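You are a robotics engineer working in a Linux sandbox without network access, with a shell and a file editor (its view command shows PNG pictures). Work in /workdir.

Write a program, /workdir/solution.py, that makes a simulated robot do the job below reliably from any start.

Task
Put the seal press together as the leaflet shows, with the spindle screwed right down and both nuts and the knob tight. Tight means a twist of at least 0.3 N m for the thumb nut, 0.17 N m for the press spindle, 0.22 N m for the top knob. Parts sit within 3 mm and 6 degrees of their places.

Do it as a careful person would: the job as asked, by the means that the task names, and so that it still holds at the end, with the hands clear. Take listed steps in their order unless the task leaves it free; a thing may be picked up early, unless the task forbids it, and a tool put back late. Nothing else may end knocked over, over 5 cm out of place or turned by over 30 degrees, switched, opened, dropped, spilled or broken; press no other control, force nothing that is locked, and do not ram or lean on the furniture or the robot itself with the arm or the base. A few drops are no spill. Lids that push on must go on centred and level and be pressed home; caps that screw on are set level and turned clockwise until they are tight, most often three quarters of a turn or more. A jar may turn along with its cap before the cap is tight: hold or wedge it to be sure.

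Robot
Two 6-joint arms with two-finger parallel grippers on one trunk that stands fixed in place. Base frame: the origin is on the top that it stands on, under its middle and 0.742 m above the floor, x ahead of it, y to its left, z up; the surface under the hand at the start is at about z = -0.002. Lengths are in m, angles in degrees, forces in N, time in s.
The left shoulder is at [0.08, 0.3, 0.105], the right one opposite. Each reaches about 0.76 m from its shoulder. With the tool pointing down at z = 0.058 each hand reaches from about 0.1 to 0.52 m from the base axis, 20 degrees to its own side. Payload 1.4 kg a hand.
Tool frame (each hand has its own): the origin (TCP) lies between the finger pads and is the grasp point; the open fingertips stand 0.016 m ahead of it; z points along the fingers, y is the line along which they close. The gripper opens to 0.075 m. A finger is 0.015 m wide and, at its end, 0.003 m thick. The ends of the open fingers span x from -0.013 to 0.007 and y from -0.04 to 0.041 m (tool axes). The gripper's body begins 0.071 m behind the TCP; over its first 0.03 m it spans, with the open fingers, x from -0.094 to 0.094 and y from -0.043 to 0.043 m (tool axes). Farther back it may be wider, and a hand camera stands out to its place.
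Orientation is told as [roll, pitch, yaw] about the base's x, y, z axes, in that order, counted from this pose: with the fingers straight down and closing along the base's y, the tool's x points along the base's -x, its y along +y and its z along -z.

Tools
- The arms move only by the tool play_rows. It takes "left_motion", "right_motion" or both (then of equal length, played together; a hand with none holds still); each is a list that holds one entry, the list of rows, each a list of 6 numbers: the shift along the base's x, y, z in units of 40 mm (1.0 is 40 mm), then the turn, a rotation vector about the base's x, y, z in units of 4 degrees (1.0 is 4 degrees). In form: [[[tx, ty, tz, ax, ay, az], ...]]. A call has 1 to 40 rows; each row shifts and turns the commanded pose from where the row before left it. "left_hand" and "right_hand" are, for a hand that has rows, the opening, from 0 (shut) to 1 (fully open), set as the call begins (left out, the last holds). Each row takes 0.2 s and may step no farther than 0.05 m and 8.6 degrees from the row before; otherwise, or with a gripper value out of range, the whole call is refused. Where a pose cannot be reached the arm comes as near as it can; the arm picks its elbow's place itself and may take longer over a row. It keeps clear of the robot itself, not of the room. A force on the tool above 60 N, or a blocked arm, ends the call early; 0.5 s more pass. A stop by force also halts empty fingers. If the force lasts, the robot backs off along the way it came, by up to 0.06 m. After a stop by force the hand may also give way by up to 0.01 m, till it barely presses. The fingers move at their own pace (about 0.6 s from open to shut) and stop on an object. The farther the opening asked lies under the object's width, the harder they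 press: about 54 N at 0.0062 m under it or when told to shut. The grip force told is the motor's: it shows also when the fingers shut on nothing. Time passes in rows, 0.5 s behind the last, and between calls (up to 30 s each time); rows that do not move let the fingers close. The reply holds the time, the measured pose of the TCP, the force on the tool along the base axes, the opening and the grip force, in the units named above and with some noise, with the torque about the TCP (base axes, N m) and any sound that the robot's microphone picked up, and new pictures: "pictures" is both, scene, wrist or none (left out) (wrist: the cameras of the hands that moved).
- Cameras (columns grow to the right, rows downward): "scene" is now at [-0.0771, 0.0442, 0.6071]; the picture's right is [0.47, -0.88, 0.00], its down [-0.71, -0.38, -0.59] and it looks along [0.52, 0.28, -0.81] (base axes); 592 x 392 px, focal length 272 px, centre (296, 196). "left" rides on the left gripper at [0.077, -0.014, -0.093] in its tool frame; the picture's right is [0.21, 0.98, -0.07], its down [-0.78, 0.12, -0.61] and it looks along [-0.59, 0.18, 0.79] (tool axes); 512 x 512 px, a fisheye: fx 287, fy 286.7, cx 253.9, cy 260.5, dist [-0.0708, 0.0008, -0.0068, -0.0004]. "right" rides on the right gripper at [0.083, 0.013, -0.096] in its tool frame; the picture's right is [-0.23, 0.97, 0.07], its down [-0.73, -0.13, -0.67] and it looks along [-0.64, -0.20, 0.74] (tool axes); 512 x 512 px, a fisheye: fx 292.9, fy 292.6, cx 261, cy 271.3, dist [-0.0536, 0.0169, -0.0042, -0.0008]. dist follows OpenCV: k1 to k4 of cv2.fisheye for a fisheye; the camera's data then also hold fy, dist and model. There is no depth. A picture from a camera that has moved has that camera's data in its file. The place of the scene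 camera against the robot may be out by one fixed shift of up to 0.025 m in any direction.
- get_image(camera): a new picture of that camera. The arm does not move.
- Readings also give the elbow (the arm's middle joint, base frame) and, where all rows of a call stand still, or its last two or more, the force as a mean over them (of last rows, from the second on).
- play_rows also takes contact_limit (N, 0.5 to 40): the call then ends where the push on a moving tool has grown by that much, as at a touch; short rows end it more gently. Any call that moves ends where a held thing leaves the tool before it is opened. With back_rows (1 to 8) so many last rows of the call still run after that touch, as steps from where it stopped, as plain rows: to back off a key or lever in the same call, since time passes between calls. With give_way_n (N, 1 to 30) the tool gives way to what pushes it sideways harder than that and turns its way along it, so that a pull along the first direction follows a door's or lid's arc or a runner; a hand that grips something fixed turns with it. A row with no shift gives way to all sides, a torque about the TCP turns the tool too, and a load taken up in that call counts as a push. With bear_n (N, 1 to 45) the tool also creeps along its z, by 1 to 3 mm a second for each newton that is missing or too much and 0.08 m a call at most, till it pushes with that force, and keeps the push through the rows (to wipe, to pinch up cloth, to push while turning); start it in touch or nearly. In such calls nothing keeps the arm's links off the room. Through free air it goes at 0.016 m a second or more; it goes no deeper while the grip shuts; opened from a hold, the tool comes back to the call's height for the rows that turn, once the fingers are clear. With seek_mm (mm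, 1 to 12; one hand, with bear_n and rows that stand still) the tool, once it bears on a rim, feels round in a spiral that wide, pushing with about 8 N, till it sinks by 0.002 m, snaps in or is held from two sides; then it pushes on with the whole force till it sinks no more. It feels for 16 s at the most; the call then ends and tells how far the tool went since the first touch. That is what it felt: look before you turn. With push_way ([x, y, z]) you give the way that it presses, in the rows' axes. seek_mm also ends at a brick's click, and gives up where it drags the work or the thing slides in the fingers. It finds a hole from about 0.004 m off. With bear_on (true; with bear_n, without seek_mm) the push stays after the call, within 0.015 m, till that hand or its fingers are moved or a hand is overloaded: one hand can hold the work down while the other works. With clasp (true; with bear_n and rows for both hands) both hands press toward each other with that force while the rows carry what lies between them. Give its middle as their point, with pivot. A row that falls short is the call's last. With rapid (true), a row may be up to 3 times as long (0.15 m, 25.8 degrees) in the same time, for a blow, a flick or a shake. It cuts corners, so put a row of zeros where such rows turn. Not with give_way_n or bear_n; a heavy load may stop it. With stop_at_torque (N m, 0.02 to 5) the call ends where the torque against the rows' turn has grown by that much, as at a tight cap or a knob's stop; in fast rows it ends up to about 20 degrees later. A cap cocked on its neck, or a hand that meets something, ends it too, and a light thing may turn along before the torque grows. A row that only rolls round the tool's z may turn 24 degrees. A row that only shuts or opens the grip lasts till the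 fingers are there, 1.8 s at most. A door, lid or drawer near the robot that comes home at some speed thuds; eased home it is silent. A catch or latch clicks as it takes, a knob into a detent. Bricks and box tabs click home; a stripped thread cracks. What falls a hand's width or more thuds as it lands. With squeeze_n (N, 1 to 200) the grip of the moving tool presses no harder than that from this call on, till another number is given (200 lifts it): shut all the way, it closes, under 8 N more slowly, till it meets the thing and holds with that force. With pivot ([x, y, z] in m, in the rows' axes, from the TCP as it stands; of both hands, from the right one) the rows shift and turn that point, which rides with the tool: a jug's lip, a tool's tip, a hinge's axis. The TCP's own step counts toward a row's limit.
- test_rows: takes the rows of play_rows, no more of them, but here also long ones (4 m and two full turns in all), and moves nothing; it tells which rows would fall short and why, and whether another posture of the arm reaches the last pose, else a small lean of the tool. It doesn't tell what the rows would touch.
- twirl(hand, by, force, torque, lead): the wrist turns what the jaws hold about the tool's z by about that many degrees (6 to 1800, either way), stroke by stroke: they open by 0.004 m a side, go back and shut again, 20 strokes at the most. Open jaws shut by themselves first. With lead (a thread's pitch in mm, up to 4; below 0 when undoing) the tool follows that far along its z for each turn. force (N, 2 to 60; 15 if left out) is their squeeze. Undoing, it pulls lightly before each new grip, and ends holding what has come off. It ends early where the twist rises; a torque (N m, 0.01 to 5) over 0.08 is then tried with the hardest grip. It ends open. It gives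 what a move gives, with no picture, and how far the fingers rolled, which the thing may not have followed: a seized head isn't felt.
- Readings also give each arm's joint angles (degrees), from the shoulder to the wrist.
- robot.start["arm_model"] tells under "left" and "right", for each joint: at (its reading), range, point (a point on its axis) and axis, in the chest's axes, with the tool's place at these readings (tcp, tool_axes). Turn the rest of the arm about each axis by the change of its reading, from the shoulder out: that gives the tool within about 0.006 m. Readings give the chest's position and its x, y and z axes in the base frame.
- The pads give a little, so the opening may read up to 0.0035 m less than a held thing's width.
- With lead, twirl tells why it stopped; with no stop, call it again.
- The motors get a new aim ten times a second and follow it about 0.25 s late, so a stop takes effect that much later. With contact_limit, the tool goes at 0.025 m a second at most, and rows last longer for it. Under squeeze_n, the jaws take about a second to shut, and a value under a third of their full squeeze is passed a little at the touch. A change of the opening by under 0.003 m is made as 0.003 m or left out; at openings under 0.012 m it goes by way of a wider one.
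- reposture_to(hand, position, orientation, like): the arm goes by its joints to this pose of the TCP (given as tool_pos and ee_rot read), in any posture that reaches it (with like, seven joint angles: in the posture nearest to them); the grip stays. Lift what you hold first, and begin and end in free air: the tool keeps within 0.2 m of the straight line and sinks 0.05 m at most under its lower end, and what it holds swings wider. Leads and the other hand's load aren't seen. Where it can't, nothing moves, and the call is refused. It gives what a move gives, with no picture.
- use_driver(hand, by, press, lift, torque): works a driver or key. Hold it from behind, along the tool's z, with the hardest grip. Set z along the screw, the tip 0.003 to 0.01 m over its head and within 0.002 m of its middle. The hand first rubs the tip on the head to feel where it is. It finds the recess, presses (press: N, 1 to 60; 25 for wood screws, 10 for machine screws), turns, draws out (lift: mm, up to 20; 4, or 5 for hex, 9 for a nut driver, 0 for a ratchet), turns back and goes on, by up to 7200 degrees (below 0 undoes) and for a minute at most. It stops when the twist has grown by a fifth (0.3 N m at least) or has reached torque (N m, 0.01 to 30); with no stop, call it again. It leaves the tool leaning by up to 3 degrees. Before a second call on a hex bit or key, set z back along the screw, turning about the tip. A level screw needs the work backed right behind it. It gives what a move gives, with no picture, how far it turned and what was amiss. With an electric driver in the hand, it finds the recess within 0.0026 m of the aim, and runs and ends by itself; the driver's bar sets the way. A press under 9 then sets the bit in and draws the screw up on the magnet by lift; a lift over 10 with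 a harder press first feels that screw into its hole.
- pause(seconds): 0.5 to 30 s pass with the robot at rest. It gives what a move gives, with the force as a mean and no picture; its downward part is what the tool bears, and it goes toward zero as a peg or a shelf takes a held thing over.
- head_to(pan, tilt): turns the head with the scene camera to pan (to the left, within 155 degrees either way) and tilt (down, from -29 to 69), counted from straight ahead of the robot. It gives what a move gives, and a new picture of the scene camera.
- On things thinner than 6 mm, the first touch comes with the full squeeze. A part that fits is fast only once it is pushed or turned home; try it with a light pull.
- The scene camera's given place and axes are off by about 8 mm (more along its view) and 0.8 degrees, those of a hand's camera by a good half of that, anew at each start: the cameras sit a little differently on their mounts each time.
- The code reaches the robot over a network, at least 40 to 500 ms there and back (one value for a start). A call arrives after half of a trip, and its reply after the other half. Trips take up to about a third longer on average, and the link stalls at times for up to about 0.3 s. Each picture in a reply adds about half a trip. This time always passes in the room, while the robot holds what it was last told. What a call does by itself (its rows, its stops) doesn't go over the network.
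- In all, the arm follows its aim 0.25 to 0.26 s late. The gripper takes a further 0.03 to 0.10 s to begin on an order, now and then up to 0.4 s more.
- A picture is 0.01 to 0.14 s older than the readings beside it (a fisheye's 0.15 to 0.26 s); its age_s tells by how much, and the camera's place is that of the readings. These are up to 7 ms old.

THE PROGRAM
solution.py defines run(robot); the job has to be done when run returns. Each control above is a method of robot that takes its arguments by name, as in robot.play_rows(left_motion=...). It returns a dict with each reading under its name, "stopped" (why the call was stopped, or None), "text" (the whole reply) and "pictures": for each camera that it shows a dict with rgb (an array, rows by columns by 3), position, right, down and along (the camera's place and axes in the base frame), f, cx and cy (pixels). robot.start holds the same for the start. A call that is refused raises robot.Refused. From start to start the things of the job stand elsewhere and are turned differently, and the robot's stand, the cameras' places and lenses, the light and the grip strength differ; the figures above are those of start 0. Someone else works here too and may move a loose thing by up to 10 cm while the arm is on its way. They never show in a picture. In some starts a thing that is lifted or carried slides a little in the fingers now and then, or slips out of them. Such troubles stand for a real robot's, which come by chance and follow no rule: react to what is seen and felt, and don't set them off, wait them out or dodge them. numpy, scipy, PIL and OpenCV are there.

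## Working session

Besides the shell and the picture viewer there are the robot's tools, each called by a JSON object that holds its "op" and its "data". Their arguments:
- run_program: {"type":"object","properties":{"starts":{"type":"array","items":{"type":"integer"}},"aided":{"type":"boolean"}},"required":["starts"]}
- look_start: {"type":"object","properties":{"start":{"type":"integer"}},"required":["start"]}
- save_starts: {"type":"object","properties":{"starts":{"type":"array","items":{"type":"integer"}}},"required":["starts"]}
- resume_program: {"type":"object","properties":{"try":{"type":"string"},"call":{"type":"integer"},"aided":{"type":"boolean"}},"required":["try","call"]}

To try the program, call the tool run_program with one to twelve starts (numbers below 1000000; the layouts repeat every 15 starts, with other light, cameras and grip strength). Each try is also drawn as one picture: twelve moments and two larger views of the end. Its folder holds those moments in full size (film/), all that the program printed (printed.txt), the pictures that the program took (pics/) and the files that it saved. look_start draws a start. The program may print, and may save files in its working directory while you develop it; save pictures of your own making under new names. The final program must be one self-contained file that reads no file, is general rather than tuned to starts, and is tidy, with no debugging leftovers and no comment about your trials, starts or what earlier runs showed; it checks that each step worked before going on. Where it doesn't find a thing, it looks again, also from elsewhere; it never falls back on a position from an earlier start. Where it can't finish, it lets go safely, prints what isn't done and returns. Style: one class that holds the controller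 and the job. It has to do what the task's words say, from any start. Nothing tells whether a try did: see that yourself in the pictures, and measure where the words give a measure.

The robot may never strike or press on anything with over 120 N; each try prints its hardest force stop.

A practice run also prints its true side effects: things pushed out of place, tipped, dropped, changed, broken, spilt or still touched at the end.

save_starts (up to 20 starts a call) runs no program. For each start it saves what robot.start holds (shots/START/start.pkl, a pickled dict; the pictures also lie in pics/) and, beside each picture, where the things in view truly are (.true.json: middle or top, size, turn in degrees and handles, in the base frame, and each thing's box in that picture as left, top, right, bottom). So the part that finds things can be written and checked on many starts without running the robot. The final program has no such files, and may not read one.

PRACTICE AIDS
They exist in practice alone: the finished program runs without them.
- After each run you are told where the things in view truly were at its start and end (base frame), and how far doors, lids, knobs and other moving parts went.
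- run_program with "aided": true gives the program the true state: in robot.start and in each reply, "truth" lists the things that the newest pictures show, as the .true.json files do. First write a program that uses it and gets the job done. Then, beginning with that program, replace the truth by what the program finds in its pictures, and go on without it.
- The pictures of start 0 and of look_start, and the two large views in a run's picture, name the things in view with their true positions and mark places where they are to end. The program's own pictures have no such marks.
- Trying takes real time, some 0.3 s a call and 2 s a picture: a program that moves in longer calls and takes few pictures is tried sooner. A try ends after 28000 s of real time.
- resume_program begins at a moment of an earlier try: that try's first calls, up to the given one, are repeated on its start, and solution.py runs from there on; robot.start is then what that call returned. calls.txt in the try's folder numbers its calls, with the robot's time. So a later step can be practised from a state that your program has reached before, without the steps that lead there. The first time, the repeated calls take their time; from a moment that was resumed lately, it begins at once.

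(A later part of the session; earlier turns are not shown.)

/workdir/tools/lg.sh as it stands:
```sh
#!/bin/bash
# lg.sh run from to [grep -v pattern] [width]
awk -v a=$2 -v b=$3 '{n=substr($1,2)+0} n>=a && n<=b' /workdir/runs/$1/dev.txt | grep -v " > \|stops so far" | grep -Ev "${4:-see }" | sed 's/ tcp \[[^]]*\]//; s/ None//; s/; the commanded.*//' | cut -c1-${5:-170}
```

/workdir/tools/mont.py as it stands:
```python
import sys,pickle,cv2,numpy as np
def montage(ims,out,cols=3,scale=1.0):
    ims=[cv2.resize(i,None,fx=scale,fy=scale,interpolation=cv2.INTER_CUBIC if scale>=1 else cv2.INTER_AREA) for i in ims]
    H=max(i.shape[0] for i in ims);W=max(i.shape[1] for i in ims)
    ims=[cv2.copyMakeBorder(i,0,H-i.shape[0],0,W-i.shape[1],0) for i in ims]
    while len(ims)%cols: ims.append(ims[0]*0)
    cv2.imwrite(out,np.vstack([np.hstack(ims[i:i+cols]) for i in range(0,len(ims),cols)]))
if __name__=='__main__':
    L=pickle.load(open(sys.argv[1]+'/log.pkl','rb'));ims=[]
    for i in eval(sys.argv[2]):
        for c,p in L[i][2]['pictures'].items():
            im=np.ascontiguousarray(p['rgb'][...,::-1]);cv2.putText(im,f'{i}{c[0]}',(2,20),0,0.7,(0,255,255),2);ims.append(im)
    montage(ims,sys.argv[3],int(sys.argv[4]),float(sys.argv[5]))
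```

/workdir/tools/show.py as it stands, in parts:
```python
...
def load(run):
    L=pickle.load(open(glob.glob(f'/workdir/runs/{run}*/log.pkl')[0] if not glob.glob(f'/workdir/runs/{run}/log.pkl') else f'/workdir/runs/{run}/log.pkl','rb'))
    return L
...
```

View /workdir/tmp/a.png

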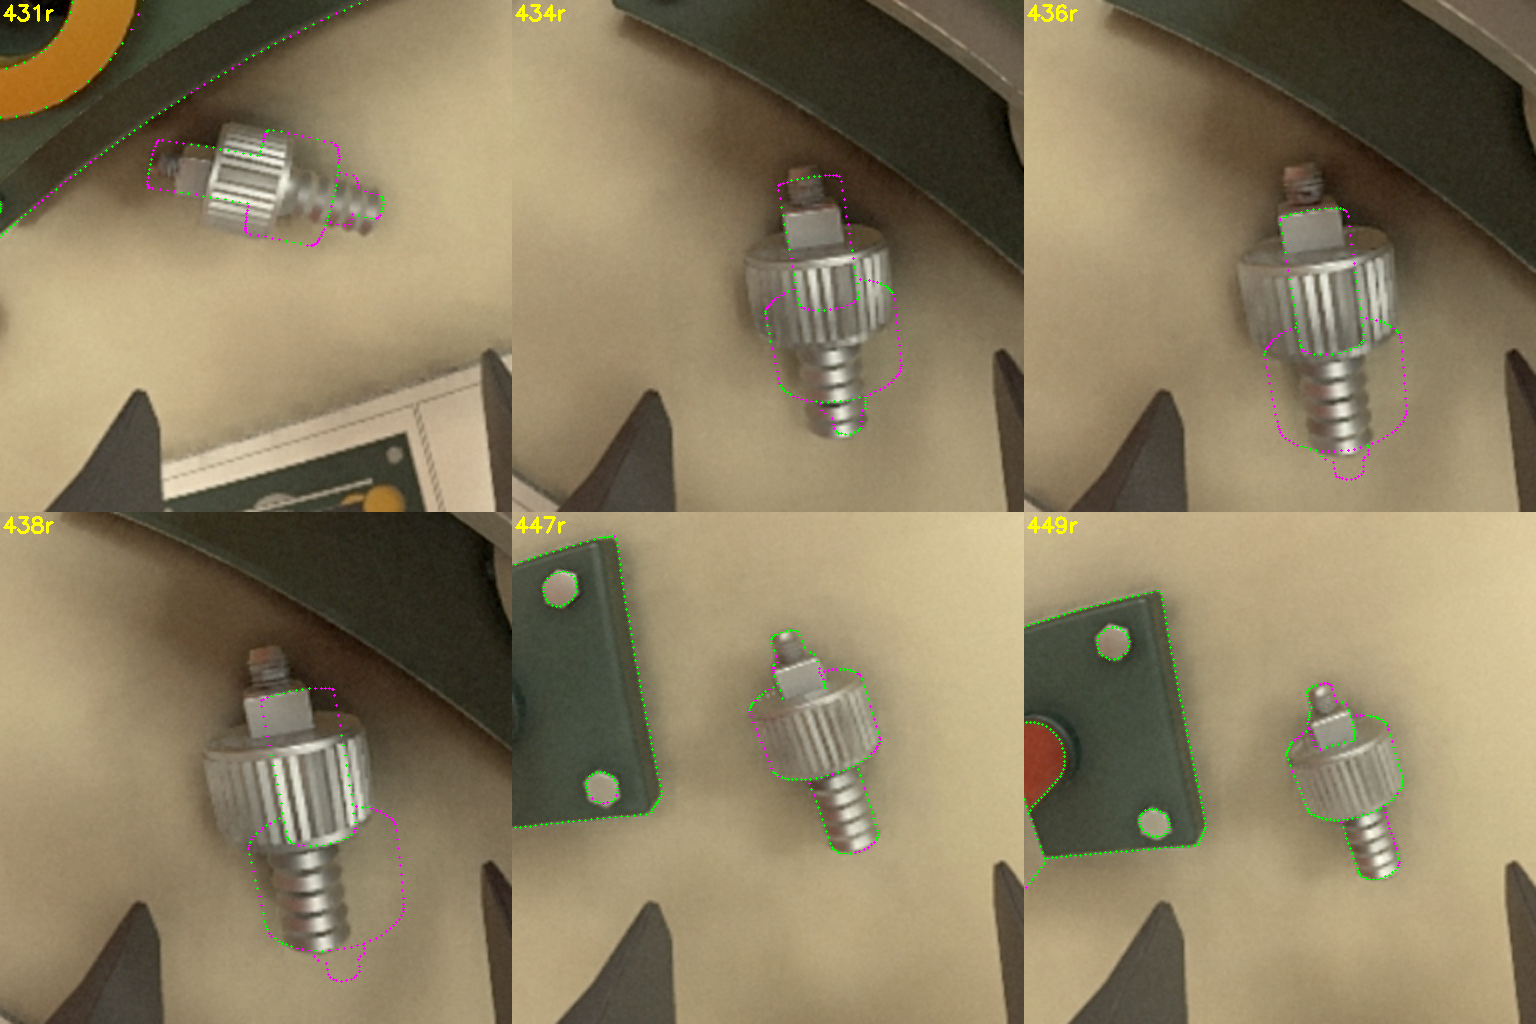

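```bash
cd /workdir && cat src/30_fit.py src/35_detect.py; ls tools; cat tools/rp.py
```

```text
# ---------------------------------------------------------------- fitting outlines

def cast(shape, eye, ways):
    """How far each ray goes, and which solid it meets first (-1 for none)."""
    depth, which = np.full(len(ways), np.inf), np.full(len(ways), -1)
    for index, part in enumerate(shape):
        towards = part.middle - eye
        near = np.flatnonzero(towards @ towards - (ways @ towards) ** 2 < part.radius ** 2)
        if len(near):
            slope = ways[near] @ part.planes[:, :3].T + 1e-12
            reach = -(part.planes[:, :3] @ eye + part.planes[:, 3]) / slope
            enter = np.where(slope < 0, reach, 0).max(1)
            hit = (enter < np.where(slope > 0, reach, np.inf).min(1)) & (enter < depth[near])
            depth[near[hit]], which[near[hit]] = enter[hit], index
    return depth, which


def outline(shape, eye, around=()):
    """Visible points where the paint changes, with the outline's run, its outward way and the contrast to expect."""
    rims = []
    for index, part in enumerate(shape):
        front = (part.planes[:, :3] @ eye + part.planes[:, 3] > 0)[part.faces]
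        rim = front[:, 0] != front[:, 1]
        rims.append((part.points[rim], part.runs[rim], np.full(rim.sum(), index)))
    points, runs, owner = map(np.concatenate, zip(*rims))
    outward = unit(np.cross(runs, points - eye))
    outward *= np.sign(((points - np.array([part.middle for part in shape])[owner]) * outward).sum(1))[:, None]
    sights = np.vstack([points + 0.4 * MM * outward, points - 0.2 * MM * outward]) - eye
    depth, which = (values.reshape(2, -1) for values in cast([*shape, *around], eye, unit(sights)))
    paints = np.array([part.paint for part in [*shape, *around]] + [""])
    seen = (depth[0] > norm(points - eye) - 1.2 * MM) & (paints[which[0]] != paints[owner]) & (which[1] == owner)
    return points[seen], runs[seen], outward[seen], np.where(np.isin(paints[owner[seen]], PALE), 5, 9)


def unshaded(colours, ground):
    """Stresses what a shadow on that ground can't explain."""
    ground = unit(ground)
    return 2.2 * colours - 1.4 * ground * (colours * ground).sum(-1, keepdims=True)


def find_edges(picture, marks, frame, reach, free):
    """For each point of an outline, the likeliest edge in the picture within reach (pixels)."""
    points, runs, outward, contrast = marks
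    if len(points) < 6:
        return None
    pixels, ahead, beside = project(picture, carry(frame, [points, points + runs / 10, points + 0.1 * MM * outward]))
    along = unit(ahead - pixels)
    across = along[:, ::-1] * [1, -1]
    gain = ((beside - pixels) * across).sum(1) / (0.1 * MM)
    length = np.minimum(10 * norm(ahead - pixels), 4)
    keep = (sample(free, pixels[None])[0] > 0) & (length > 0.15)
    if keep.sum() < 6:
        return None
    shown = length[keep].sum() / length.sum()
    points, outward, contrast, pixels, along, across, gain, length = (
        values[keep] for values in (points, outward, contrast, pixels, along, across, gain, length))
    steps = np.arange(-np.ceil(reach) - 1.5, np.ceil(reach) + 1.6, 0.5)
    line = pixels[:, None] + steps[:, None] * across[:, None]
    profile = sum(sample(picture["light"], line + side * along[:, None]) for side in (-1, 0, 1)) / 3
    behind = np.where(gain[:, None] > 0, profile[:, -4:].mean(1), profile[:, :4].mean(1))[:, None]
    slope = norm(unshaded(profile[:, 2:] - profile[:, :-2], behind))
    tone = unshaded(160 * np.sqrt(profile + 0.01), np.sqrt(behind + 0.01))
    peak = (slope[:, 1:-1] >= slope[:, :-2]) & (slope[:, 1:-1] > slope[:, 2:]) & (sample(free, line)[:, 2:-2] > 0)
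    strength = norm(tone[:, 3:-1] - tone[:, 1:-3]) * peak
    steps = steps[2:-2]
    rows, best = np.arange(len(pixels)), (strength ** 0.7 * np.exp(-(steps / reach) ** 2)).argmax(1)
    before, top, after = (slope[rows, best + step] for step in range(3))
    offset = steps[best] + np.clip(0.25 * (before - after) / np.minimum(before - 2 * top + after, -1e-9), -0.25, 0.25)
    return Record(pixels=pixels, across=across, length=length, shown=shown, offset=offset,
                  weight=length * np.clip(strength[rows, best] / contrast - 0.35, 0, 1),
                  slopes=np.c_[outward, np.cross(points, outward)] * gain[:, None])


def fit_outline(picture, marks, start, prior, doubt, reaches, free):
    """Moves an outline onto the picture's edges. Poses are in the camera's axes; doubt is the prior's covariance.
    The score is the share of the outline that shows; it has to show in every direction."""
    belief = np.linalg.inv(doubt)
    frame, edges = start, None
    for reach in reaches:
        edges = find_edges(picture, marks, frame, reach, free)
        if edges is None:
            return None
        pull = belief @ gap(prior, frame)
        edges.miss = edges.offset
        for width in np.linspace(reach / 2, max(reach / 6, 0.45), 5):
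            weight = edges.weight / 3 / (1 + (edges.miss / width) ** 2 / 2) ** 2 / max(width, 1.0) ** 2
            edges.knowledge = edges.slopes.T @ (edges.slopes * weight[:, None])
            step = np.linalg.solve(edges.knowledge + belief, edges.slopes.T @ (weight * edges.offset) - pull)
            edges.miss = edges.offset - edges.slopes @ step
        frame = nudge(frame, step)
    edges.frame = frame
    edges.support = edges.weight * np.exp(-edges.miss ** 2 / 2)
    facing = (edges.across @ turn(Z, np.arange(12) * 15 * DEG)[:, :2, 0].T) ** 4
    weakest = ((edges.support @ facing + 2) / (edges.length @ facing + 2)).min()
    edges.score = min(edges.support.sum() / edges.length.sum(), 1.5 * weakest)
    return edges


def square_vote(picture, frame):
    """A complex number whose angle is four times the turn of the spindle's square against that frame."""
    tone, square, vote = np.sqrt(picture["light"]), SHAPES["spindle"][2], 0
    for spin in np.arange(30) * 3 * DEG:
        turned = frame @ turn(Z, spin)
        eye = inverse(turned)[:3, 3]
        seen = cast(SHAPES["spindle"], eye, unit(square.points - eye))[0] > norm(square.points - eye) - 0.5 * MM
        pixels, ahead = project(picture, carry(turned, [square.points[seen], (square.points + square.runs)[seen]]))
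        along = unit(ahead - pixels)[:, None]
        line = pixels[:, None] + np.arange(-2, 3)[:, None] * along[..., ::-1] * [1, -1]
        before, after = sample(tone, line - along), sample(tone, line + along)
        sharpness = norm(np.diff(before + after, axis=1)).max(1) - norm(after - before).max(1)
        vote += max(sharpness.mean(), 0) ** 2 * np.exp(4j * spin)
    return vote


def blot(mask, picture, shape, frame, rim=3, value=0):
    """Paints a shape, given in the camera's axes, into a mask."""
    for part in shape:
        points = carry(frame, np.vstack([part.corners, part.points[::3]]))
        points = points[points[:, 2] > 0.005]
        if len(points) > 2:
            hull = cv2.convexHull(project(picture, points).round().astype(np.int32))
            cv2.fillConvexPoly(mask, hull, value)
            if rim:
                cv2.polylines(mask, [hull], True, value, 2 * rim)
    return mask



# ---------------------------------------------------------------- colours

PAINTS = {  # logarithms of red to green, of green to blue and of brightness to the table's: their means and spreads
    "black": ((0.12, 0.05, -1.8), (0.2, 0.22, 0.75)), "hole": ((0.7, 0.1, -2), (1.5, 0.8, 0.9)),
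    "green": ((-0.2, 0.24, -1.8), (0.22, 0.2, 0.7)), "brass": ((0.55, 1.25, -0.8), (0.3, 0.5, 0.75)),
    "copper": ((1.1, 0.7, -1.05), (0.3, 0.4, 0.7)), "red": ((1.6, 0.1, -1.15), (0.45, 0.45, 0.7)),
    "steel": ((0.1, 0.05, -0.5), (0.22, 0.25, 0.9)), "square": ((0.08, 0, -0.35), (0.22, 0.25, 0.9)),
    "thread": ((0.08, 0, -0.1), (0.22, 0.25, 0.9)), "polish": ((0.17, 0, 0), (0.3, 0.3, 0.7)),
    "wood": ((0.5, 0.85, -0.6), (0.22, 0.45, 0.7)),
}


def tints(light, ground):
    """The colours as PAINTS gives them; half of the table's own tint is taken for the camera's cast."""
    light = light / np.sqrt(ground * ground.mean(-1, keepdims=True))
    red, green, blue = np.moveaxis(np.log(light + 0.03 + 0.03 * light.mean(-1, keepdims=True)), -1, 0)
    return np.stack([red - green, green - blue, (red + green + blue) / 3], -1)


def paint_maps(picture, table, span):
    """How much each pixel looks like each paint (and unlike the table within span pixels of it), and like a rim."""
    filled = np.where(table[..., None], picture["rgb"], np.median(picture["rgb"][table > 0], 0).astype(np.uint8))
    ground = (cv2.medianBlur(filled, 2 * min(int(span), 120) + 1) / np.float32(160)) ** 2.2 + 1e-3
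    tint, width = tints(picture["light"], ground), max(int(span / 40), 1) * 2 + 1
    plain = np.exp(-norm((tint - tints(ground, ground)) / np.float32([0.25, 0.3, 0.6])) ** 2)
    rough = np.clip(norm(cv2.morphologyEx(tint, cv2.MORPH_GRADIENT, np.ones((width, width)))) / 0.6 - 0.1, 0.05, 1)
    odd = {"polish": 1 - 0.4 * plain, "steel": rough, "thread": rough, "square": rough}
    return {"rim": rough, **{paint: odd.get(paint, 1 - 0.9 * plain) * np.exp(-norm((tint - mean) / spread) ** 2 / 6)
                             for paint, (mean, spread) in zip(PAINTS, np.float32(list(PAINTS.values())))}}


def top_points(shape, reach, count):
    """For each paint and for the rim, some points that show it from above within that reach of the origin."""
    grid = np.stack(np.meshgrid(np.arange(-114, 115, 2), np.arange(-48, 49, 2), 0), -1)[:, :, 0] * MM
    ways = unit(grid.reshape(-1, 3) - 10 * Z)
    depth, which = cast(shape, 10 * Z, ways)
    rim = cv2.erode(np.uint8(which >= 0).reshape(grid.shape[:2]), np.ones((3, 3))).ravel() == 0
    near = np.random.default_rng(0).permutation(np.flatnonzero((which >= 0) & (norm(grid).ravel() < reach)))
    points, paints = 10 * Z + ways[near] * depth[near, None], np.array([part.paint for part in shape])[which[near]]
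    groups = {"rim": rim[near], **{paint: paints == paint for paint in np.unique(paints)}}
    return {paint: points[group][:count] for paint, group in groups.items() if group.any()}


def paint_shares(picture, maps, probes, frames):
    """How well each paint bears out each of these poses (in the camera's axes)."""
    return np.array([sample(maps[paint], project(picture, carry(frames, points))).mean(1) for paint, points in probes.items()])


def leaflet_face(across, up):
    """Points of a leaflet of width 1, from the middle of its front edge."""
    return np.stack([across, 0.36 * up, 0.015 + 0.617 * up], -1)


def find_leaflet(picture, frame):
    """Pose and width of the leaflet, a sheet with print up to its edges that stands behind that frame and faces it."""
    tone = np.log(picture["light"] + 0.02)
    paper = cv2.morphologyEx(tone, cv2.MORPH_CLOSE, np.ones((7, 7)))
    ink = np.float32((paper - tone).mean(2) > 0.15) * picture["free"]
    ink = np.minimum(4 * cv2.GaussianBlur(ink, (0, 0), 4), 1)
    run = np.linspace(-0.47, 0.47, 12)
    rim = np.vstack([np.c_[run, 0 * run + side][:, ::order] for side in (-0.5, 0.5) for order in (1, -1)])
    marks = leaflet_face(*np.vstack([rim * scale + [0, 0.5] for scale in (0.5, 0.8, 1.15, 0.985, 1.015)]).T)
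    random, span = np.random.default_rng(0), np.array([0.3, 0.12, 15 * DEG, 0.07])
    guesses = random.uniform(-1, 1, (10000, 4))
    for spread in 0.15 * 0.8 ** np.arange(12):
        x, y, spin, width = ([0, 0.24, 0, 0.42] + span * guesses.clip(-1, 1)).T
        poses = shift(x, y) @ turn(Z, spin)
        pixels = project(picture, carry(frame @ poses, marks * width[:, None, None]))
        inks, tones = sample(ink, pixels).reshape(-1, 5, len(rim)), sample(paper, pixels).reshape(-1, 5, len(rim), 3)
        edge = np.minimum(norm(tones[:, 3] - tones[:, 4]), 1) ** 0.5 * sample(picture["free"], pixels[:, -len(rim):])
        order = np.argsort(-(inks[:, 0] + inks[:, 1] - inks[:, 2] + 2 * edge).mean(1))[:100]
        guesses = np.vstack([guesses[order], guesses[order.repeat(20)] + spread * random.normal(size=(2000, 4))])
    return poses[order[0]], width[order[0]]
c1.py
c2.py
c3.py
c4.py
c5.py
cal1.py
cal2.py
d1.py
d2.py
d3.py
d4.py
dev.py
e1.py
e2.py
ed.py
f1.py
f2.py
f3.py
f4.py
f5.py
f6.py
f7.py
f8.py
fb.py
g1.py
h1.py
h2.py
h3.py
h4.py
h5.py
h6.py
h7.py
h8.py
j1.py
k1.py
l1.py
l2.py
lg.sh
lib.py
m1.py
mock.py
mont.py
off.py
opt.py
opt_inspect.py
r2.py
r3.py
rf.py
rp.py
shapes.py
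show.py
sol.py
sq.py
sq2.py
t2.py
tab.py
v1.py
v2.py
vis.py
zoom.py
# replay helper: state before a discover + picture
from sol import *
import sol
from show import load,rgb
from mont import montage
_L={}
def at(run,n,cls=Dev):
    if run not in _L:_L.clear();_L[run]=load(run)
    L=_L[run]
    j=cls.__new__(cls);j.__dict__.update(pickle.load(open(glob.glob(f'/workdir/runs/{run}/look_{n:04d}_*.pkl')[0],'rb'))[1])
    j.reply=dict(L[n][2]);j.reply['fits']=[]
    c=list(j.reply['pictures'])[0];rgb(j.reply['pictures'][c])
    p=j.develop(j.reply['pictures'][c],None if c=='scene' else j.arms[HANDS.index(c)])
    return j,p
def looks(run):return sorted(int(f.split('_')[-2]) for f in glob.glob(f'/workdir/runs/{run}/look_*.pkl'))
```

```bash
cd /workdir/tools && ./lg.sh 018_start42 304 335 "see (base|sleeve|die|plate|bridge|knob|fly|block|spindle)|cand (sp|kn|fl|bl)" 200 | head -40;  python3 show.py 018_start42 "[i for i in range(306,332) if L[i][2]['pictures']][:9]" 1 - 3 && echo ok
```

```text
[305 471s]   see nut held OK sc 0.98 sh 0.52 len 108 d 0.13 chi 6 [-0.1 -0.2 2.6 0.9 0.3 -0.1] err [1.6 0.6 9.5] true [0.068 0.05 0.037] yaw -2.0 tilt 0
[305 471s]  < take w 25.8 F [0.8 0.3 -3.5] M [0.05 0.09 0.02] part [391.3 59.3 41.9] tilt [-0.1 0.5] yaw -132.1 [0.068 0.05 0.037] yaw -2.0 tilt 0
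[305 471s] < fetch w 25.8 F [0.8 0.3 -3.5] M [0.05 0.09 0.02] part [391.3 59.3 41.9] tilt [-0.1 0.5] yaw -132.1 [0.068 0.05 0.037] yaw -2.0 tilt 0
[306 472s]  STOPPED play_rows stopped in row 5 (right hand): the held thing left the tool
[306 472s] !!! TROUBLE the right arm did not arrive (stopped in row 5 (right hand): the held thing left the tool
[308 475s] < let_go w 12.0 F [-2.6 -4.3 -1.4] M [0.03 -0.04 0.0]
[308 475s] === MARK recovered cpu 41 wall 496
[308 475s] < height_on_seat w 12.0 F [-2.6 -4.3 -1.4] M [0.03 -0.04 0.0]
[310 477s]   see cand nut face 0 m 0.56 sc 0.94 col 0.68 sh 1.00 len 110 [88. 56. -2.]
[310 477s]   see cand nut face 90 m 0.00 sc 0.80 col 0.75 sh 1.00 len 116 [84. 70. 12.]
[310 477s]   see cand nut face 90 m 0.00 sc 0.67 col 0.73 sh 1.00 len 137 [92. 50. 12.]
[310 477s]   see cand nut face 90 m 0.00 sc 0.80 col 0.81 sh 1.00 len 108 [68. 44. 12.]
[310 477s]   see cand nut face 180 m 0.50 sc 0.94 col 0.76 sh 1.00 len 140 [84. 64. 14.]
[310 477s]   FOUND nut True face 0 sc 0.94 col 0.68 len 110 chi 1 [85. 62. 10.]
[312 484s]   see cand nut face 0 m 0.49 sc 0.85 col 0.81 sh 1.00 len 147 [84. 64. -2.]
[312 484s]   see cand nut face 0 m 0.47 sc 0.84 col 0.81 sh 1.00 len 147 [68. 44. -2.]
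[312 484s]   see cand nut face 90 m 0.00 sc 0.53 col 0.79 sh 1.00 len 141 [97. 69. 12.]
[312 484s]   see cand nut face 90 m 0.00 sc 0.70 col 0.83 sh 1.00 len 131 [79. 59. 12.]
[312 484s]   see cand nut face 90 m 0.00 sc 0.71 col 0.84 sh 1.00 len 129 [58. 48. 12.]
[312 484s]   see cand nut face 90 m 0.00 sc 0.56 col 0.73 sh 1.00 len 145 [78. 40. 12.]
[312 484s]   see cand nut face 180 m 0.46 sc 0.89 col 0.79 sh 1.00 len 190 [80. 64. 14.]
[312 484s]   FOUND nut True face 0 sc 0.85 col 0.81 len 147 chi 3 [84. 64. 10.]
[312 484s]  < locate w 74.8 F [-0.1 5.1 0.0] M [-0.07 0.07 -0.01]
[312 484s]  < choose_grasp [0. -0. 18.8] w 74.8 F [-0.1 5.1 0.0] M [-0.07 0.07 -0.01]
[315 493s]    see nut OK sc 0.97 sh 1.00 len 178 d 0.15 chi 5 [1.6 -1.6 3.9 0.5 0.1 0.2]
[317 495s]    see nut OK sc 0.98 sh 1.00 len 183 d 0.15 chi 2 [-0.4 -1.1 2.2 0.3 0.1 0.4]
[320 499s]   < seize w 25.8 F [-0.1 4.2 7.0] M [0.04 0.0 -0.04] part [391.7 41.2 3.9] tilt [-0.5 -0.7] yaw -129.3 [0.082 0.061 0.004] yaw 140.0 tilt 179
[322 501s]   see nut held OK sc 0.98 sh 0.53 len 108 d 0.14 chi 2 [-0.1 -0.2 1.5 0.8 0. 0.] err [1.5 1.2 7.3] true [0.083 0.062 0.038] yaw 140.0 tilt 179
[322 501s]  < take w 25.8 F [-0.6 1.2 -2.2] M [0.02 -0.03 -0.03] part [391.3 40. 40.5] tilt [-0.7 -0.7] yaw -129.2 [0.083 0.062 0.038] yaw 140.0 tilt 179
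[322 501s] < fetch w 25.8 F [-0.6 1.2 -2.2] M [0.02 -0.03 -0.03] part [391.3 40. 40.5] tilt [-0.7 -0.7] yaw -129.2 [0.083 0.062 0.038] yaw 140.0 tilt 179
[324 505s]  see nut held OK sc 0.93 sh 0.54 len 107 d 0.14 chi 0 [0. 0.2 0.2 0.3 -0.2 -0.] err [4. 0. -1.2] true [0.316 -0.165 0.128] yaw 136.0 tilt 180
[324 505s]  see nut OK sc 0.91 sh 1.00 len 154 d 0.16 chi 1 [-0.7 -0.8 -0.6 -0.3 -0.1 -0.1] err [5.3 -0.2 -0.4] true [0.394 -0.257 0.105] yaw -52.0 tilt 0
[326 507s]    see nut held OK sc 0.89 sh 0.53 len 107 d 0.14 chi 0 [0. -0.1 0.2 0.4 -0.1 -0.] err [4.7 -0.6 -1.8] true [0.317 -0.16 0.118] yaw 136.0 tilt 179
[326 507s]    see nut OK sc 0.92 sh 1.00 len 161 d 0.16 chi 0 [-0.5 -0.4 -0.5 -0.3 0.3 -0.] err [5.4 -0.2 -0.4] true [0.394 -0.257 0.105] yaw -52.0 tilt 0
[328 510s]    see nut held OK sc 0.92 sh 0.54 len 107 d 0.14 chi 0 [-0. 0.1 -0. 0.4 -0.1 -0.] err [4.9 0.3 -1.6] true [0.317 -0.163 0.119] yaw 136.0 tilt 179
[328 510s]    see nut OK sc 0.89 sh 1.00 len 162 d 0.16 chi 0 [-0.3 -0.4 -0.4 -0.2 -0.2 -0.] err [5.5 -0.2 -0.5] true [0.394 -0.257 0.105] yaw -52.0 tilt 0
[328 510s]   < hover w 25.7 F [3.4 3.6 1.6] M [0.0 0.12 -0.02] part [61.6 -0.5 113.4] tilt [-0.1 0.1] yaw -134.7 [0.317 -0.163 0.119] yaw 136.0 tilt 179
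ok
```

View /workdir/tmp/a.png

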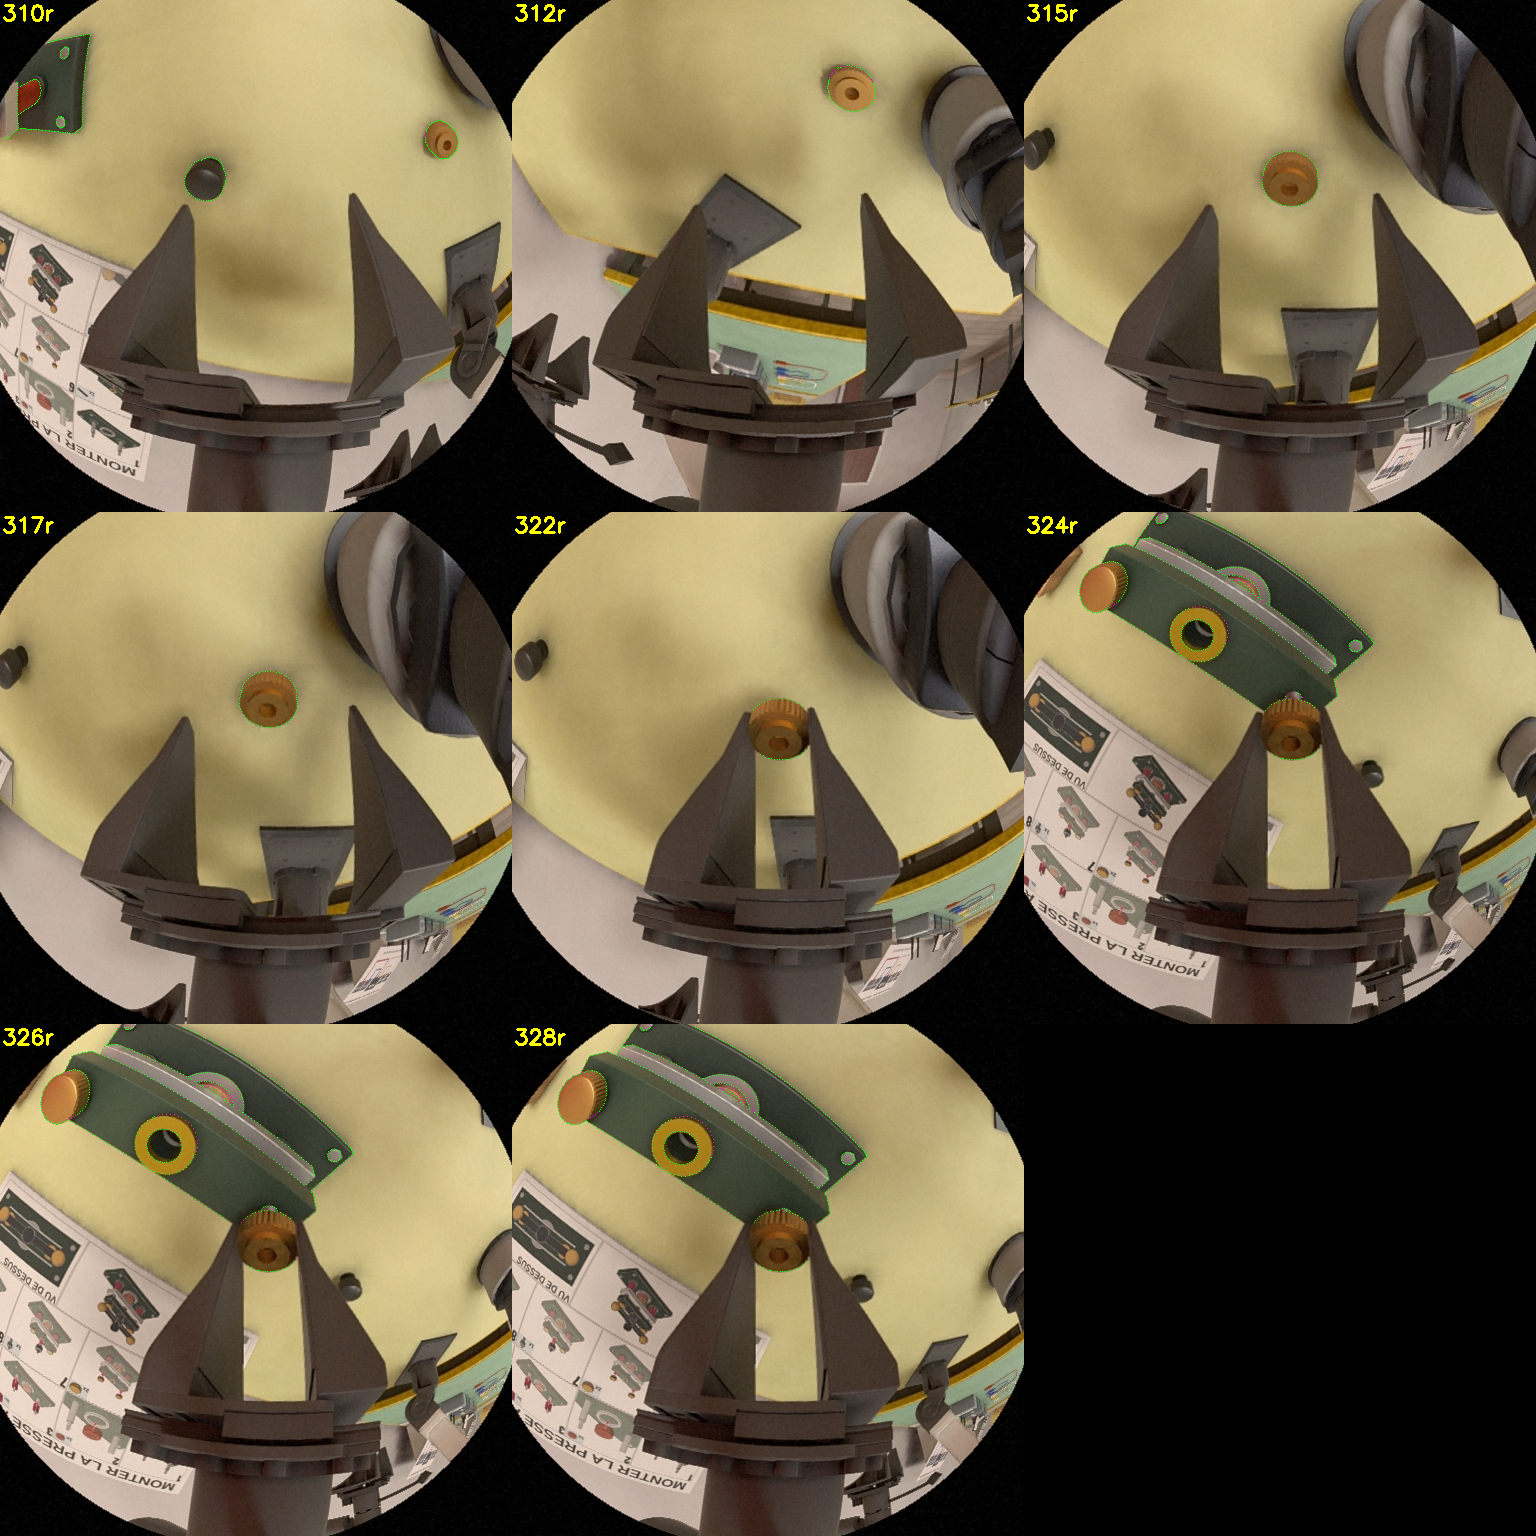

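```bash
cd /workdir/tools && for s in 35 37 41; do echo == $s; grep "TROUBLE\|< rake\|< staging\|< put_down\|MARK" ../runs/018_start$s/dev.txt | cut -c1-150 | head -14; ls ../runs/018_start$s/mark* | tail -9 | head -1; done; cat mock.py
```

```text
== 35
[44 123s] === MARK die cpu 35 wall 143
[77 171s] === MARK sleeve cpu 40 wall 189
[124 238s] === MARK sleeve cpu 45 wall 271
[172 300s] === MARK plate cpu 50 wall 332
[217 363s] === MARK bridge cpu 56 wall 398
[250 414s] === MARK nut cpu 61 wall 454
[252 417s]  < staging None w 75.0 F [-3.8 -1.2 -0.7] M [-0.04 0.03 -0.04] tcp [416.9 -158.9 97.5] [0.408 -0.155 0.002] yaw -49.0 tilt 0
[252 417s] !!! TROUBLE the nut is out of reach @ step>fetch>rake
[252 417s] === MARK recovered cpu 65 wall 461
[254 422s]  < staging None w 75.0 F [1.3 -0.2 0.6] M [-0.03 -0.09 -0.06] tcp [410.5 -157.1 99.5] [0.408 -0.155 0.002] yaw -49.0 tilt 0
[254 422s] !!! TROUBLE the nut is out of reach @ step>fetch>rake
[254 422s] === MARK recovered cpu 68 wall 468
[256 427s]  < staging None w 75.0 F [-1.4 -0.2 -2.6] M [-0.02 -0.03 -0.05] tcp [411.7 -157.5 101.8] [0.408 -0.155 0.002] yaw -49.0 tilt 0
[256 427s] !!! TROUBLE the nut is out of reach @ step>fetch>rake
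../runs/018_start35/mark_0252_recovered.pkl
== 37
[13 32s] === MARK die cpu 9 wall 49
[43 79s] === MARK sleeve cpu 12 wall 92
[90 143s] === MARK sleeve cpu 17 wall 156
[92 146s]  < staging None w 75.1 F [1.6 0.0 1.5] M [-0.05 0.07 -0.02] tcp [614.6 -290. 115.1] [0.714 -0.287 0.015] yaw -159.0 tilt 0
[92 146s] !!! TROUBLE the sleeve is out of reach @ step>fetch>rake
[92 146s] === MARK recovered cpu 20 wall 162
[94 151s]  < staging None w 75.1 F [-7.2 -0.2 -1.6] M [-0.04 -0.05 -0.01] tcp [614.9 -288.2 115.8] [0.714 -0.287 0.015] yaw -159.0 tilt 0
[94 151s] !!! TROUBLE the sleeve is out of reach @ step>fetch>rake
[94 151s] === MARK recovered cpu 23 wall 170
[96 156s]  < staging None w 75.1 F [-0.5 -0.9 0.1] M [0.02 -0.08 0.07] tcp [613.2 -287.4 115.4] [0.714 -0.287 0.015] yaw -159.0 tilt 0
[96 156s] !!! TROUBLE the sleeve is out of reach @ step>fetch>rake
[96 156s] === MARK recovered cpu 26 wall 176
[98 161s]  < staging None w 75.1 F [3.0 0.0 0.6] M [-0.01 0.04 -0.03] tcp [612.2 -288.7 113.1] [0.714 -0.287 0.015] yaw -159.0 tilt 0
[98 161s] !!! TROUBLE the sleeve is out of reach @ step>fetch>rake
../runs/018_start37/mark_0092_recovered.pkl
== 41
[13 32s] === MARK die cpu 9 wall 44
[43 77s] === MARK sleeve cpu 12 wall 90
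[89 140s] === MARK sleeve cpu 15 wall 153
[135 207s] === MARK plate cpu 21 wall 224
[177 273s] === MARK bridge cpu 26 wall 291
[212 331s] === MARK nut cpu 31 wall 356
[290 501s] === MARK nut cpu 36 wall 508
[364 676s] === MARK spindle cpu 42 wall 681
[366 679s]  < staging None w 75.1 F [-5.1 -1.7 -2.9] M [-0.03 0.05 -0.06] tcp [513.5 -169.5 145.1] [0.596 -0.141 0.016] yaw 15.0 tilt 90
[370 696s]  < rake None w 0.0 F [0.2 0.4 -2.4] M [0.01 -0.04 0.04] tcp [534.9 -144.4 59.9] [0.593 -0.136 0.016] yaw 90.0 tilt 90
[372 702s]  < staging None w 74.8 F [4.3 1.3 1.2] M [-0.07 0.06 -0.06] tcp [510.5 -169.1 150.3] [0.593 -0.136 0.016] yaw 90.0 tilt 90
[372 702s] !!! TROUBLE the spindle is out of reach @ step>fetch>rake
[372 702s] === MARK recovered cpu 50 wall 707
[374 707s]  < staging None w 74.8 F [5.6 1.8 1.9] M [-0.05 0.07 -0.05] tcp [506.7 -167.5 145.4] [0.593 -0.136 0.016] yaw 90.0 tilt 90
../runs/018_start41/mark_0372_recovered.pkl
# dry run without physics or fresh pictures: catches coding errors and shows planning results
from off import *
class Mock:
    class Refused(Exception):pass
    def __init__(s,start,scene=None):
        s.start=start;s.scene=scene;s.T={h:told_tool(s.start,h) for h in HANDS};s.w={h:.075 for h in HANDS};s.t=0;s.job=None
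    def head_to(s,**k):return dict(s.play_rows(),pictures={'scene':s.scene})
    def play_rows(s,**k):
        for h in HANDS:
            for r in k.get(h+'_motion',[[]])[0]:
                r=np.array(r);assert k.get('rapid') or norm(r[:3])<=1.25 and norm(r[3:])<=2.15
                s.T[h]=pose(turn(r[3:]*4*DEG)[:3,:3]@s.T[h][:3,:3],s.T[h][:3,3]+r[:3]*.04);s.t+=.2
            if h+'_hand' in k:
                s.w[h]=k[h+'_hand']*.075
                if s.w[h]==0 and 'squeeze_n' in k:
                    a=s.job.arms[HANDS.index(h)];t=min((t for t in s.job.things if t.kind in PARTS),key=lambda t:norm(s.job.middle(t)-s.job.tool(a)[:3,3]));s.w[h]=PARTS[t.kind].width*s.job.mm-.001
        s.t+=.7;r=dict(s.start,time=s.t)
        for h in HANDS:
            r[h+'_tool_pos']=s.T[h][:3,3].tolist();r[h+'_ee_rot']=Rotation.from_matrix((s.T[h]@DOWN)[:3,:3]).as_euler('xyz',degrees=True).tolist();r[h+'_grip_width']=s.w[h]
        return r
class Blind(Dev):
    def sight(s,*a,**k):return True
    def sight_fingers(s,p):pass
    def review(s,p):
        for t in s.things:t.found=True
    def is_fast(s,a):return True
    def screw_down(s,t):pass
    def find_square(s,t):pass
    def rake(s,t):
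        super().rake(t);a=s.arm_for(s.middle(t));s.expect(t,shift(*unit((a.foot-s.middle(t))[:2])*.04)@s.place(t),np.ones(6))
if __name__=='__main__':
    run=[r for r in RUNS if r.endswith('start'+sys.argv[1])][0];j,L,T=job_of(run)
    m=Mock(L[0][2],L[6][2]['pictures']['scene']);j=m.job=Blind(m);j.work()
```

```bash
cd /workdir/tools && ls ../shots | tr '\n' ' '; python3 - <<'E'
import json,glob
d=json.load(open(glob.glob('../shots/7/pics/*scene*.true.json')[0]))
for t in (d if isinstance(d,list) else d['things']): print({k:v for k,v in t.items() if k!='box'})
E
ls ../runs | tr '\n' ' '
```

```text
0 1 10 11 12 13 14 15 16 17 18 2 20 21 22 23 24 25 26 27 28 29 3 30 31 5 6 7 8 9 {'name': 'counter die', 'centre': [0.469, -0.339, 0.007], 'size': [0.041, 0.041, 0.018], 'yaw': -168.0, 'tilt': 0, 'foot_top_z': [-0.002, 0.016]}
{'name': 'spring sleeve', 'centre': [0.114, -0.125, 0.015], 'size': [0.026, 0.026, 0.035], 'yaw': 160.0, 'tilt': 0, 'foot_top_z': [-0.002, 0.032]}
{'name': 'spring sleeve', 'centre': [0.714, -0.287, 0.015], 'size': [0.026, 0.026, 0.035], 'yaw': -159.0, 'tilt': 0, 'foot_top_z': [-0.002, 0.032]}
{'name': 'die plate', 'centre': [0.148, 0.004, 0.015], 'size': [0.159, 0.043, 0.035], 'yaw': -56.0, 'tilt': 0, 'foot_top_z': [-0.002, 0.032]}
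{'name': 'press bridge', 'centre': [0.224, 0.128, 0.009], 'size': [0.159, 0.037, 0.022], 'yaw': -61.0, 'tilt': 0, 'foot_top_z': [-0.002, 0.02]}
{'name': 'fly arm', 'centre': [0.27, -0.292, 0.011], 'size': [0.198, 0.03, 0.028], 'yaw': -52.0, 'tilt': 0, 'foot_top_z': [-0.002, 0.025]}
{'name': 'thumb nut', 'centre': [0.295, -0.194, 0.006], 'size': [0.028, 0.028, 0.016], 'yaw': -138.0, 'tilt': 0, 'foot_top_z': [-0.002, 0.014]}
{'name': 'thumb nut', 'centre': [0.449, -0.117, 0.006], 'size': [0.028, 0.028, 0.016], 'yaw': 138.0, 'tilt': 0, 'foot_top_z': [-0.002, 0.014]}
{'name': 'press spindle', 'centre': [0.537, -0.175, 0.014], 'size': [0.032, 0.032, 0.068], 'yaw': -16.0, 'tilt': 90, 'foot_top_z': [-0.003, 0.03]}
{'name': 'top knob', 'centre': [0.324, -0.031, 0.012], 'size': [0.03, 0.03, 0.029], 'yaw': 123.0, 'tilt': 0, 'foot_top_z': [-0.002, 0.026]}
{'name': 'spindle block', 'centre': [0.505, -0.255, 0.016], 'size': [0.061, 0.061, 0.036], 'yaw': -47.0, 'tilt': 0, 'foot_top_z': [-0.002, 0.033]}
{'name': 'leaflet', 'centre': [0.62, 0.058, 0.126], 'size': [0.406, 0.186, 0.256], 'yaw': -46.0, 'tilt': 0, 'foot_top_z': [-0.002, 0.254]}
002_start1 004_start0 005_start14 005_start29 006_start6 007_start6 008_start6 009_start6 010_start6 011_start6 012_start10 012_start5 012_start6 012_start8 013_start5 014_start5 015_start0 015_start1 015_start10 015_start11 015_start12 015_start2 015_start3 015_start5 015_start6 015_start7 015_start8 015_start9 016_start13 016_start14 017_start15 017_start16 017_start17 017_start18 017_start20 017_start21 017_start22 017_start23 017_start24 017_start25 017_start26 017_start27 018_start30 018_start31 018_start32 018_start33 018_start35 018_start36 018_start37 018_start38 018_start39 018_start40 018_start41 018_start42 
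```

```bash
cd /workdir/tools && cat > lay.py <<'E'
import json,glob,cv2,numpy as np
from mont import montage
def truth(s):
    T={}
    for f in sorted(glob.glob(f'../shots/{s}/pics/*.true.json')):
        d=json.load(open(f))
        for t in (d if isinstance(d,list) else d['things']):T[(t['name'],*t['centre'])]=t
    return list(T.values())
B={0:(.371,.166,44),1:(.386,-.164,137),2:(.281,-.163,90),3:(.31,-.097,95),5:(.311,-.13,129),6:(.263,.192,89),7:(.339,-.14,138),8:(.316,-.12,136),9:(.332,.231,43),10:(.317,.21,45),11:(.338,-.133,140),12:(.356,-.21,129),13:(.298,-.118,95),14:(.312,.152,41)}
if __name__=='__main__':
  ims=[]
  C={'counter die':(50,100,200),'spring sleeve':(0,0,255),'die plate':(150,150,150),'press bridge':(0,120,0),'fly arm':(0,0,0),'thumb nut':(0,200,230),'press spindle':(255,0,0),'top knob':(0,0,0),'spindle block':(120,170,220),'leaflet':(220,220,220)}
  for s in B:
    im=np.full((300,380,3),255,np.uint8);P=lambda x,y:(int(190-y*300),int(270-x*300))
    def rect(x,y,l,w,yaw,c):
        a=np.radians(yaw);R=np.array([[np.cos(a),-np.sin(a)],[np.sin(a),np.cos(a)]])
        cv2.fillConvexPoly(im,np.array([P(*(R@[i*l/2,j*w/2]+[x,y])) for i,j in((1,1),(1,-1),(-1,-1),(-1,1))]),c)
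    for t in truth(s):
        l,w,h=t['size'];rect(*t['centre'][:2],l,w,t['yaw'],C.get(t['name'],(255,0,255)))
    rect(*B[s][:2],.22,.09,B[s][2],(60,90,60))
    for y in(.3,-.3):
        for r in(.05,.53,.66):cv2.circle(im,P(.08,y),int(r*300),(200,180,180),1)
    cv2.putText(im,str(s),(5,20),0,.7,(0,0,0),2);ims.append(im)
  montage(ims,'../tmp/a.png',4)
E
python3 lay.py
```

```text
(no output)
```

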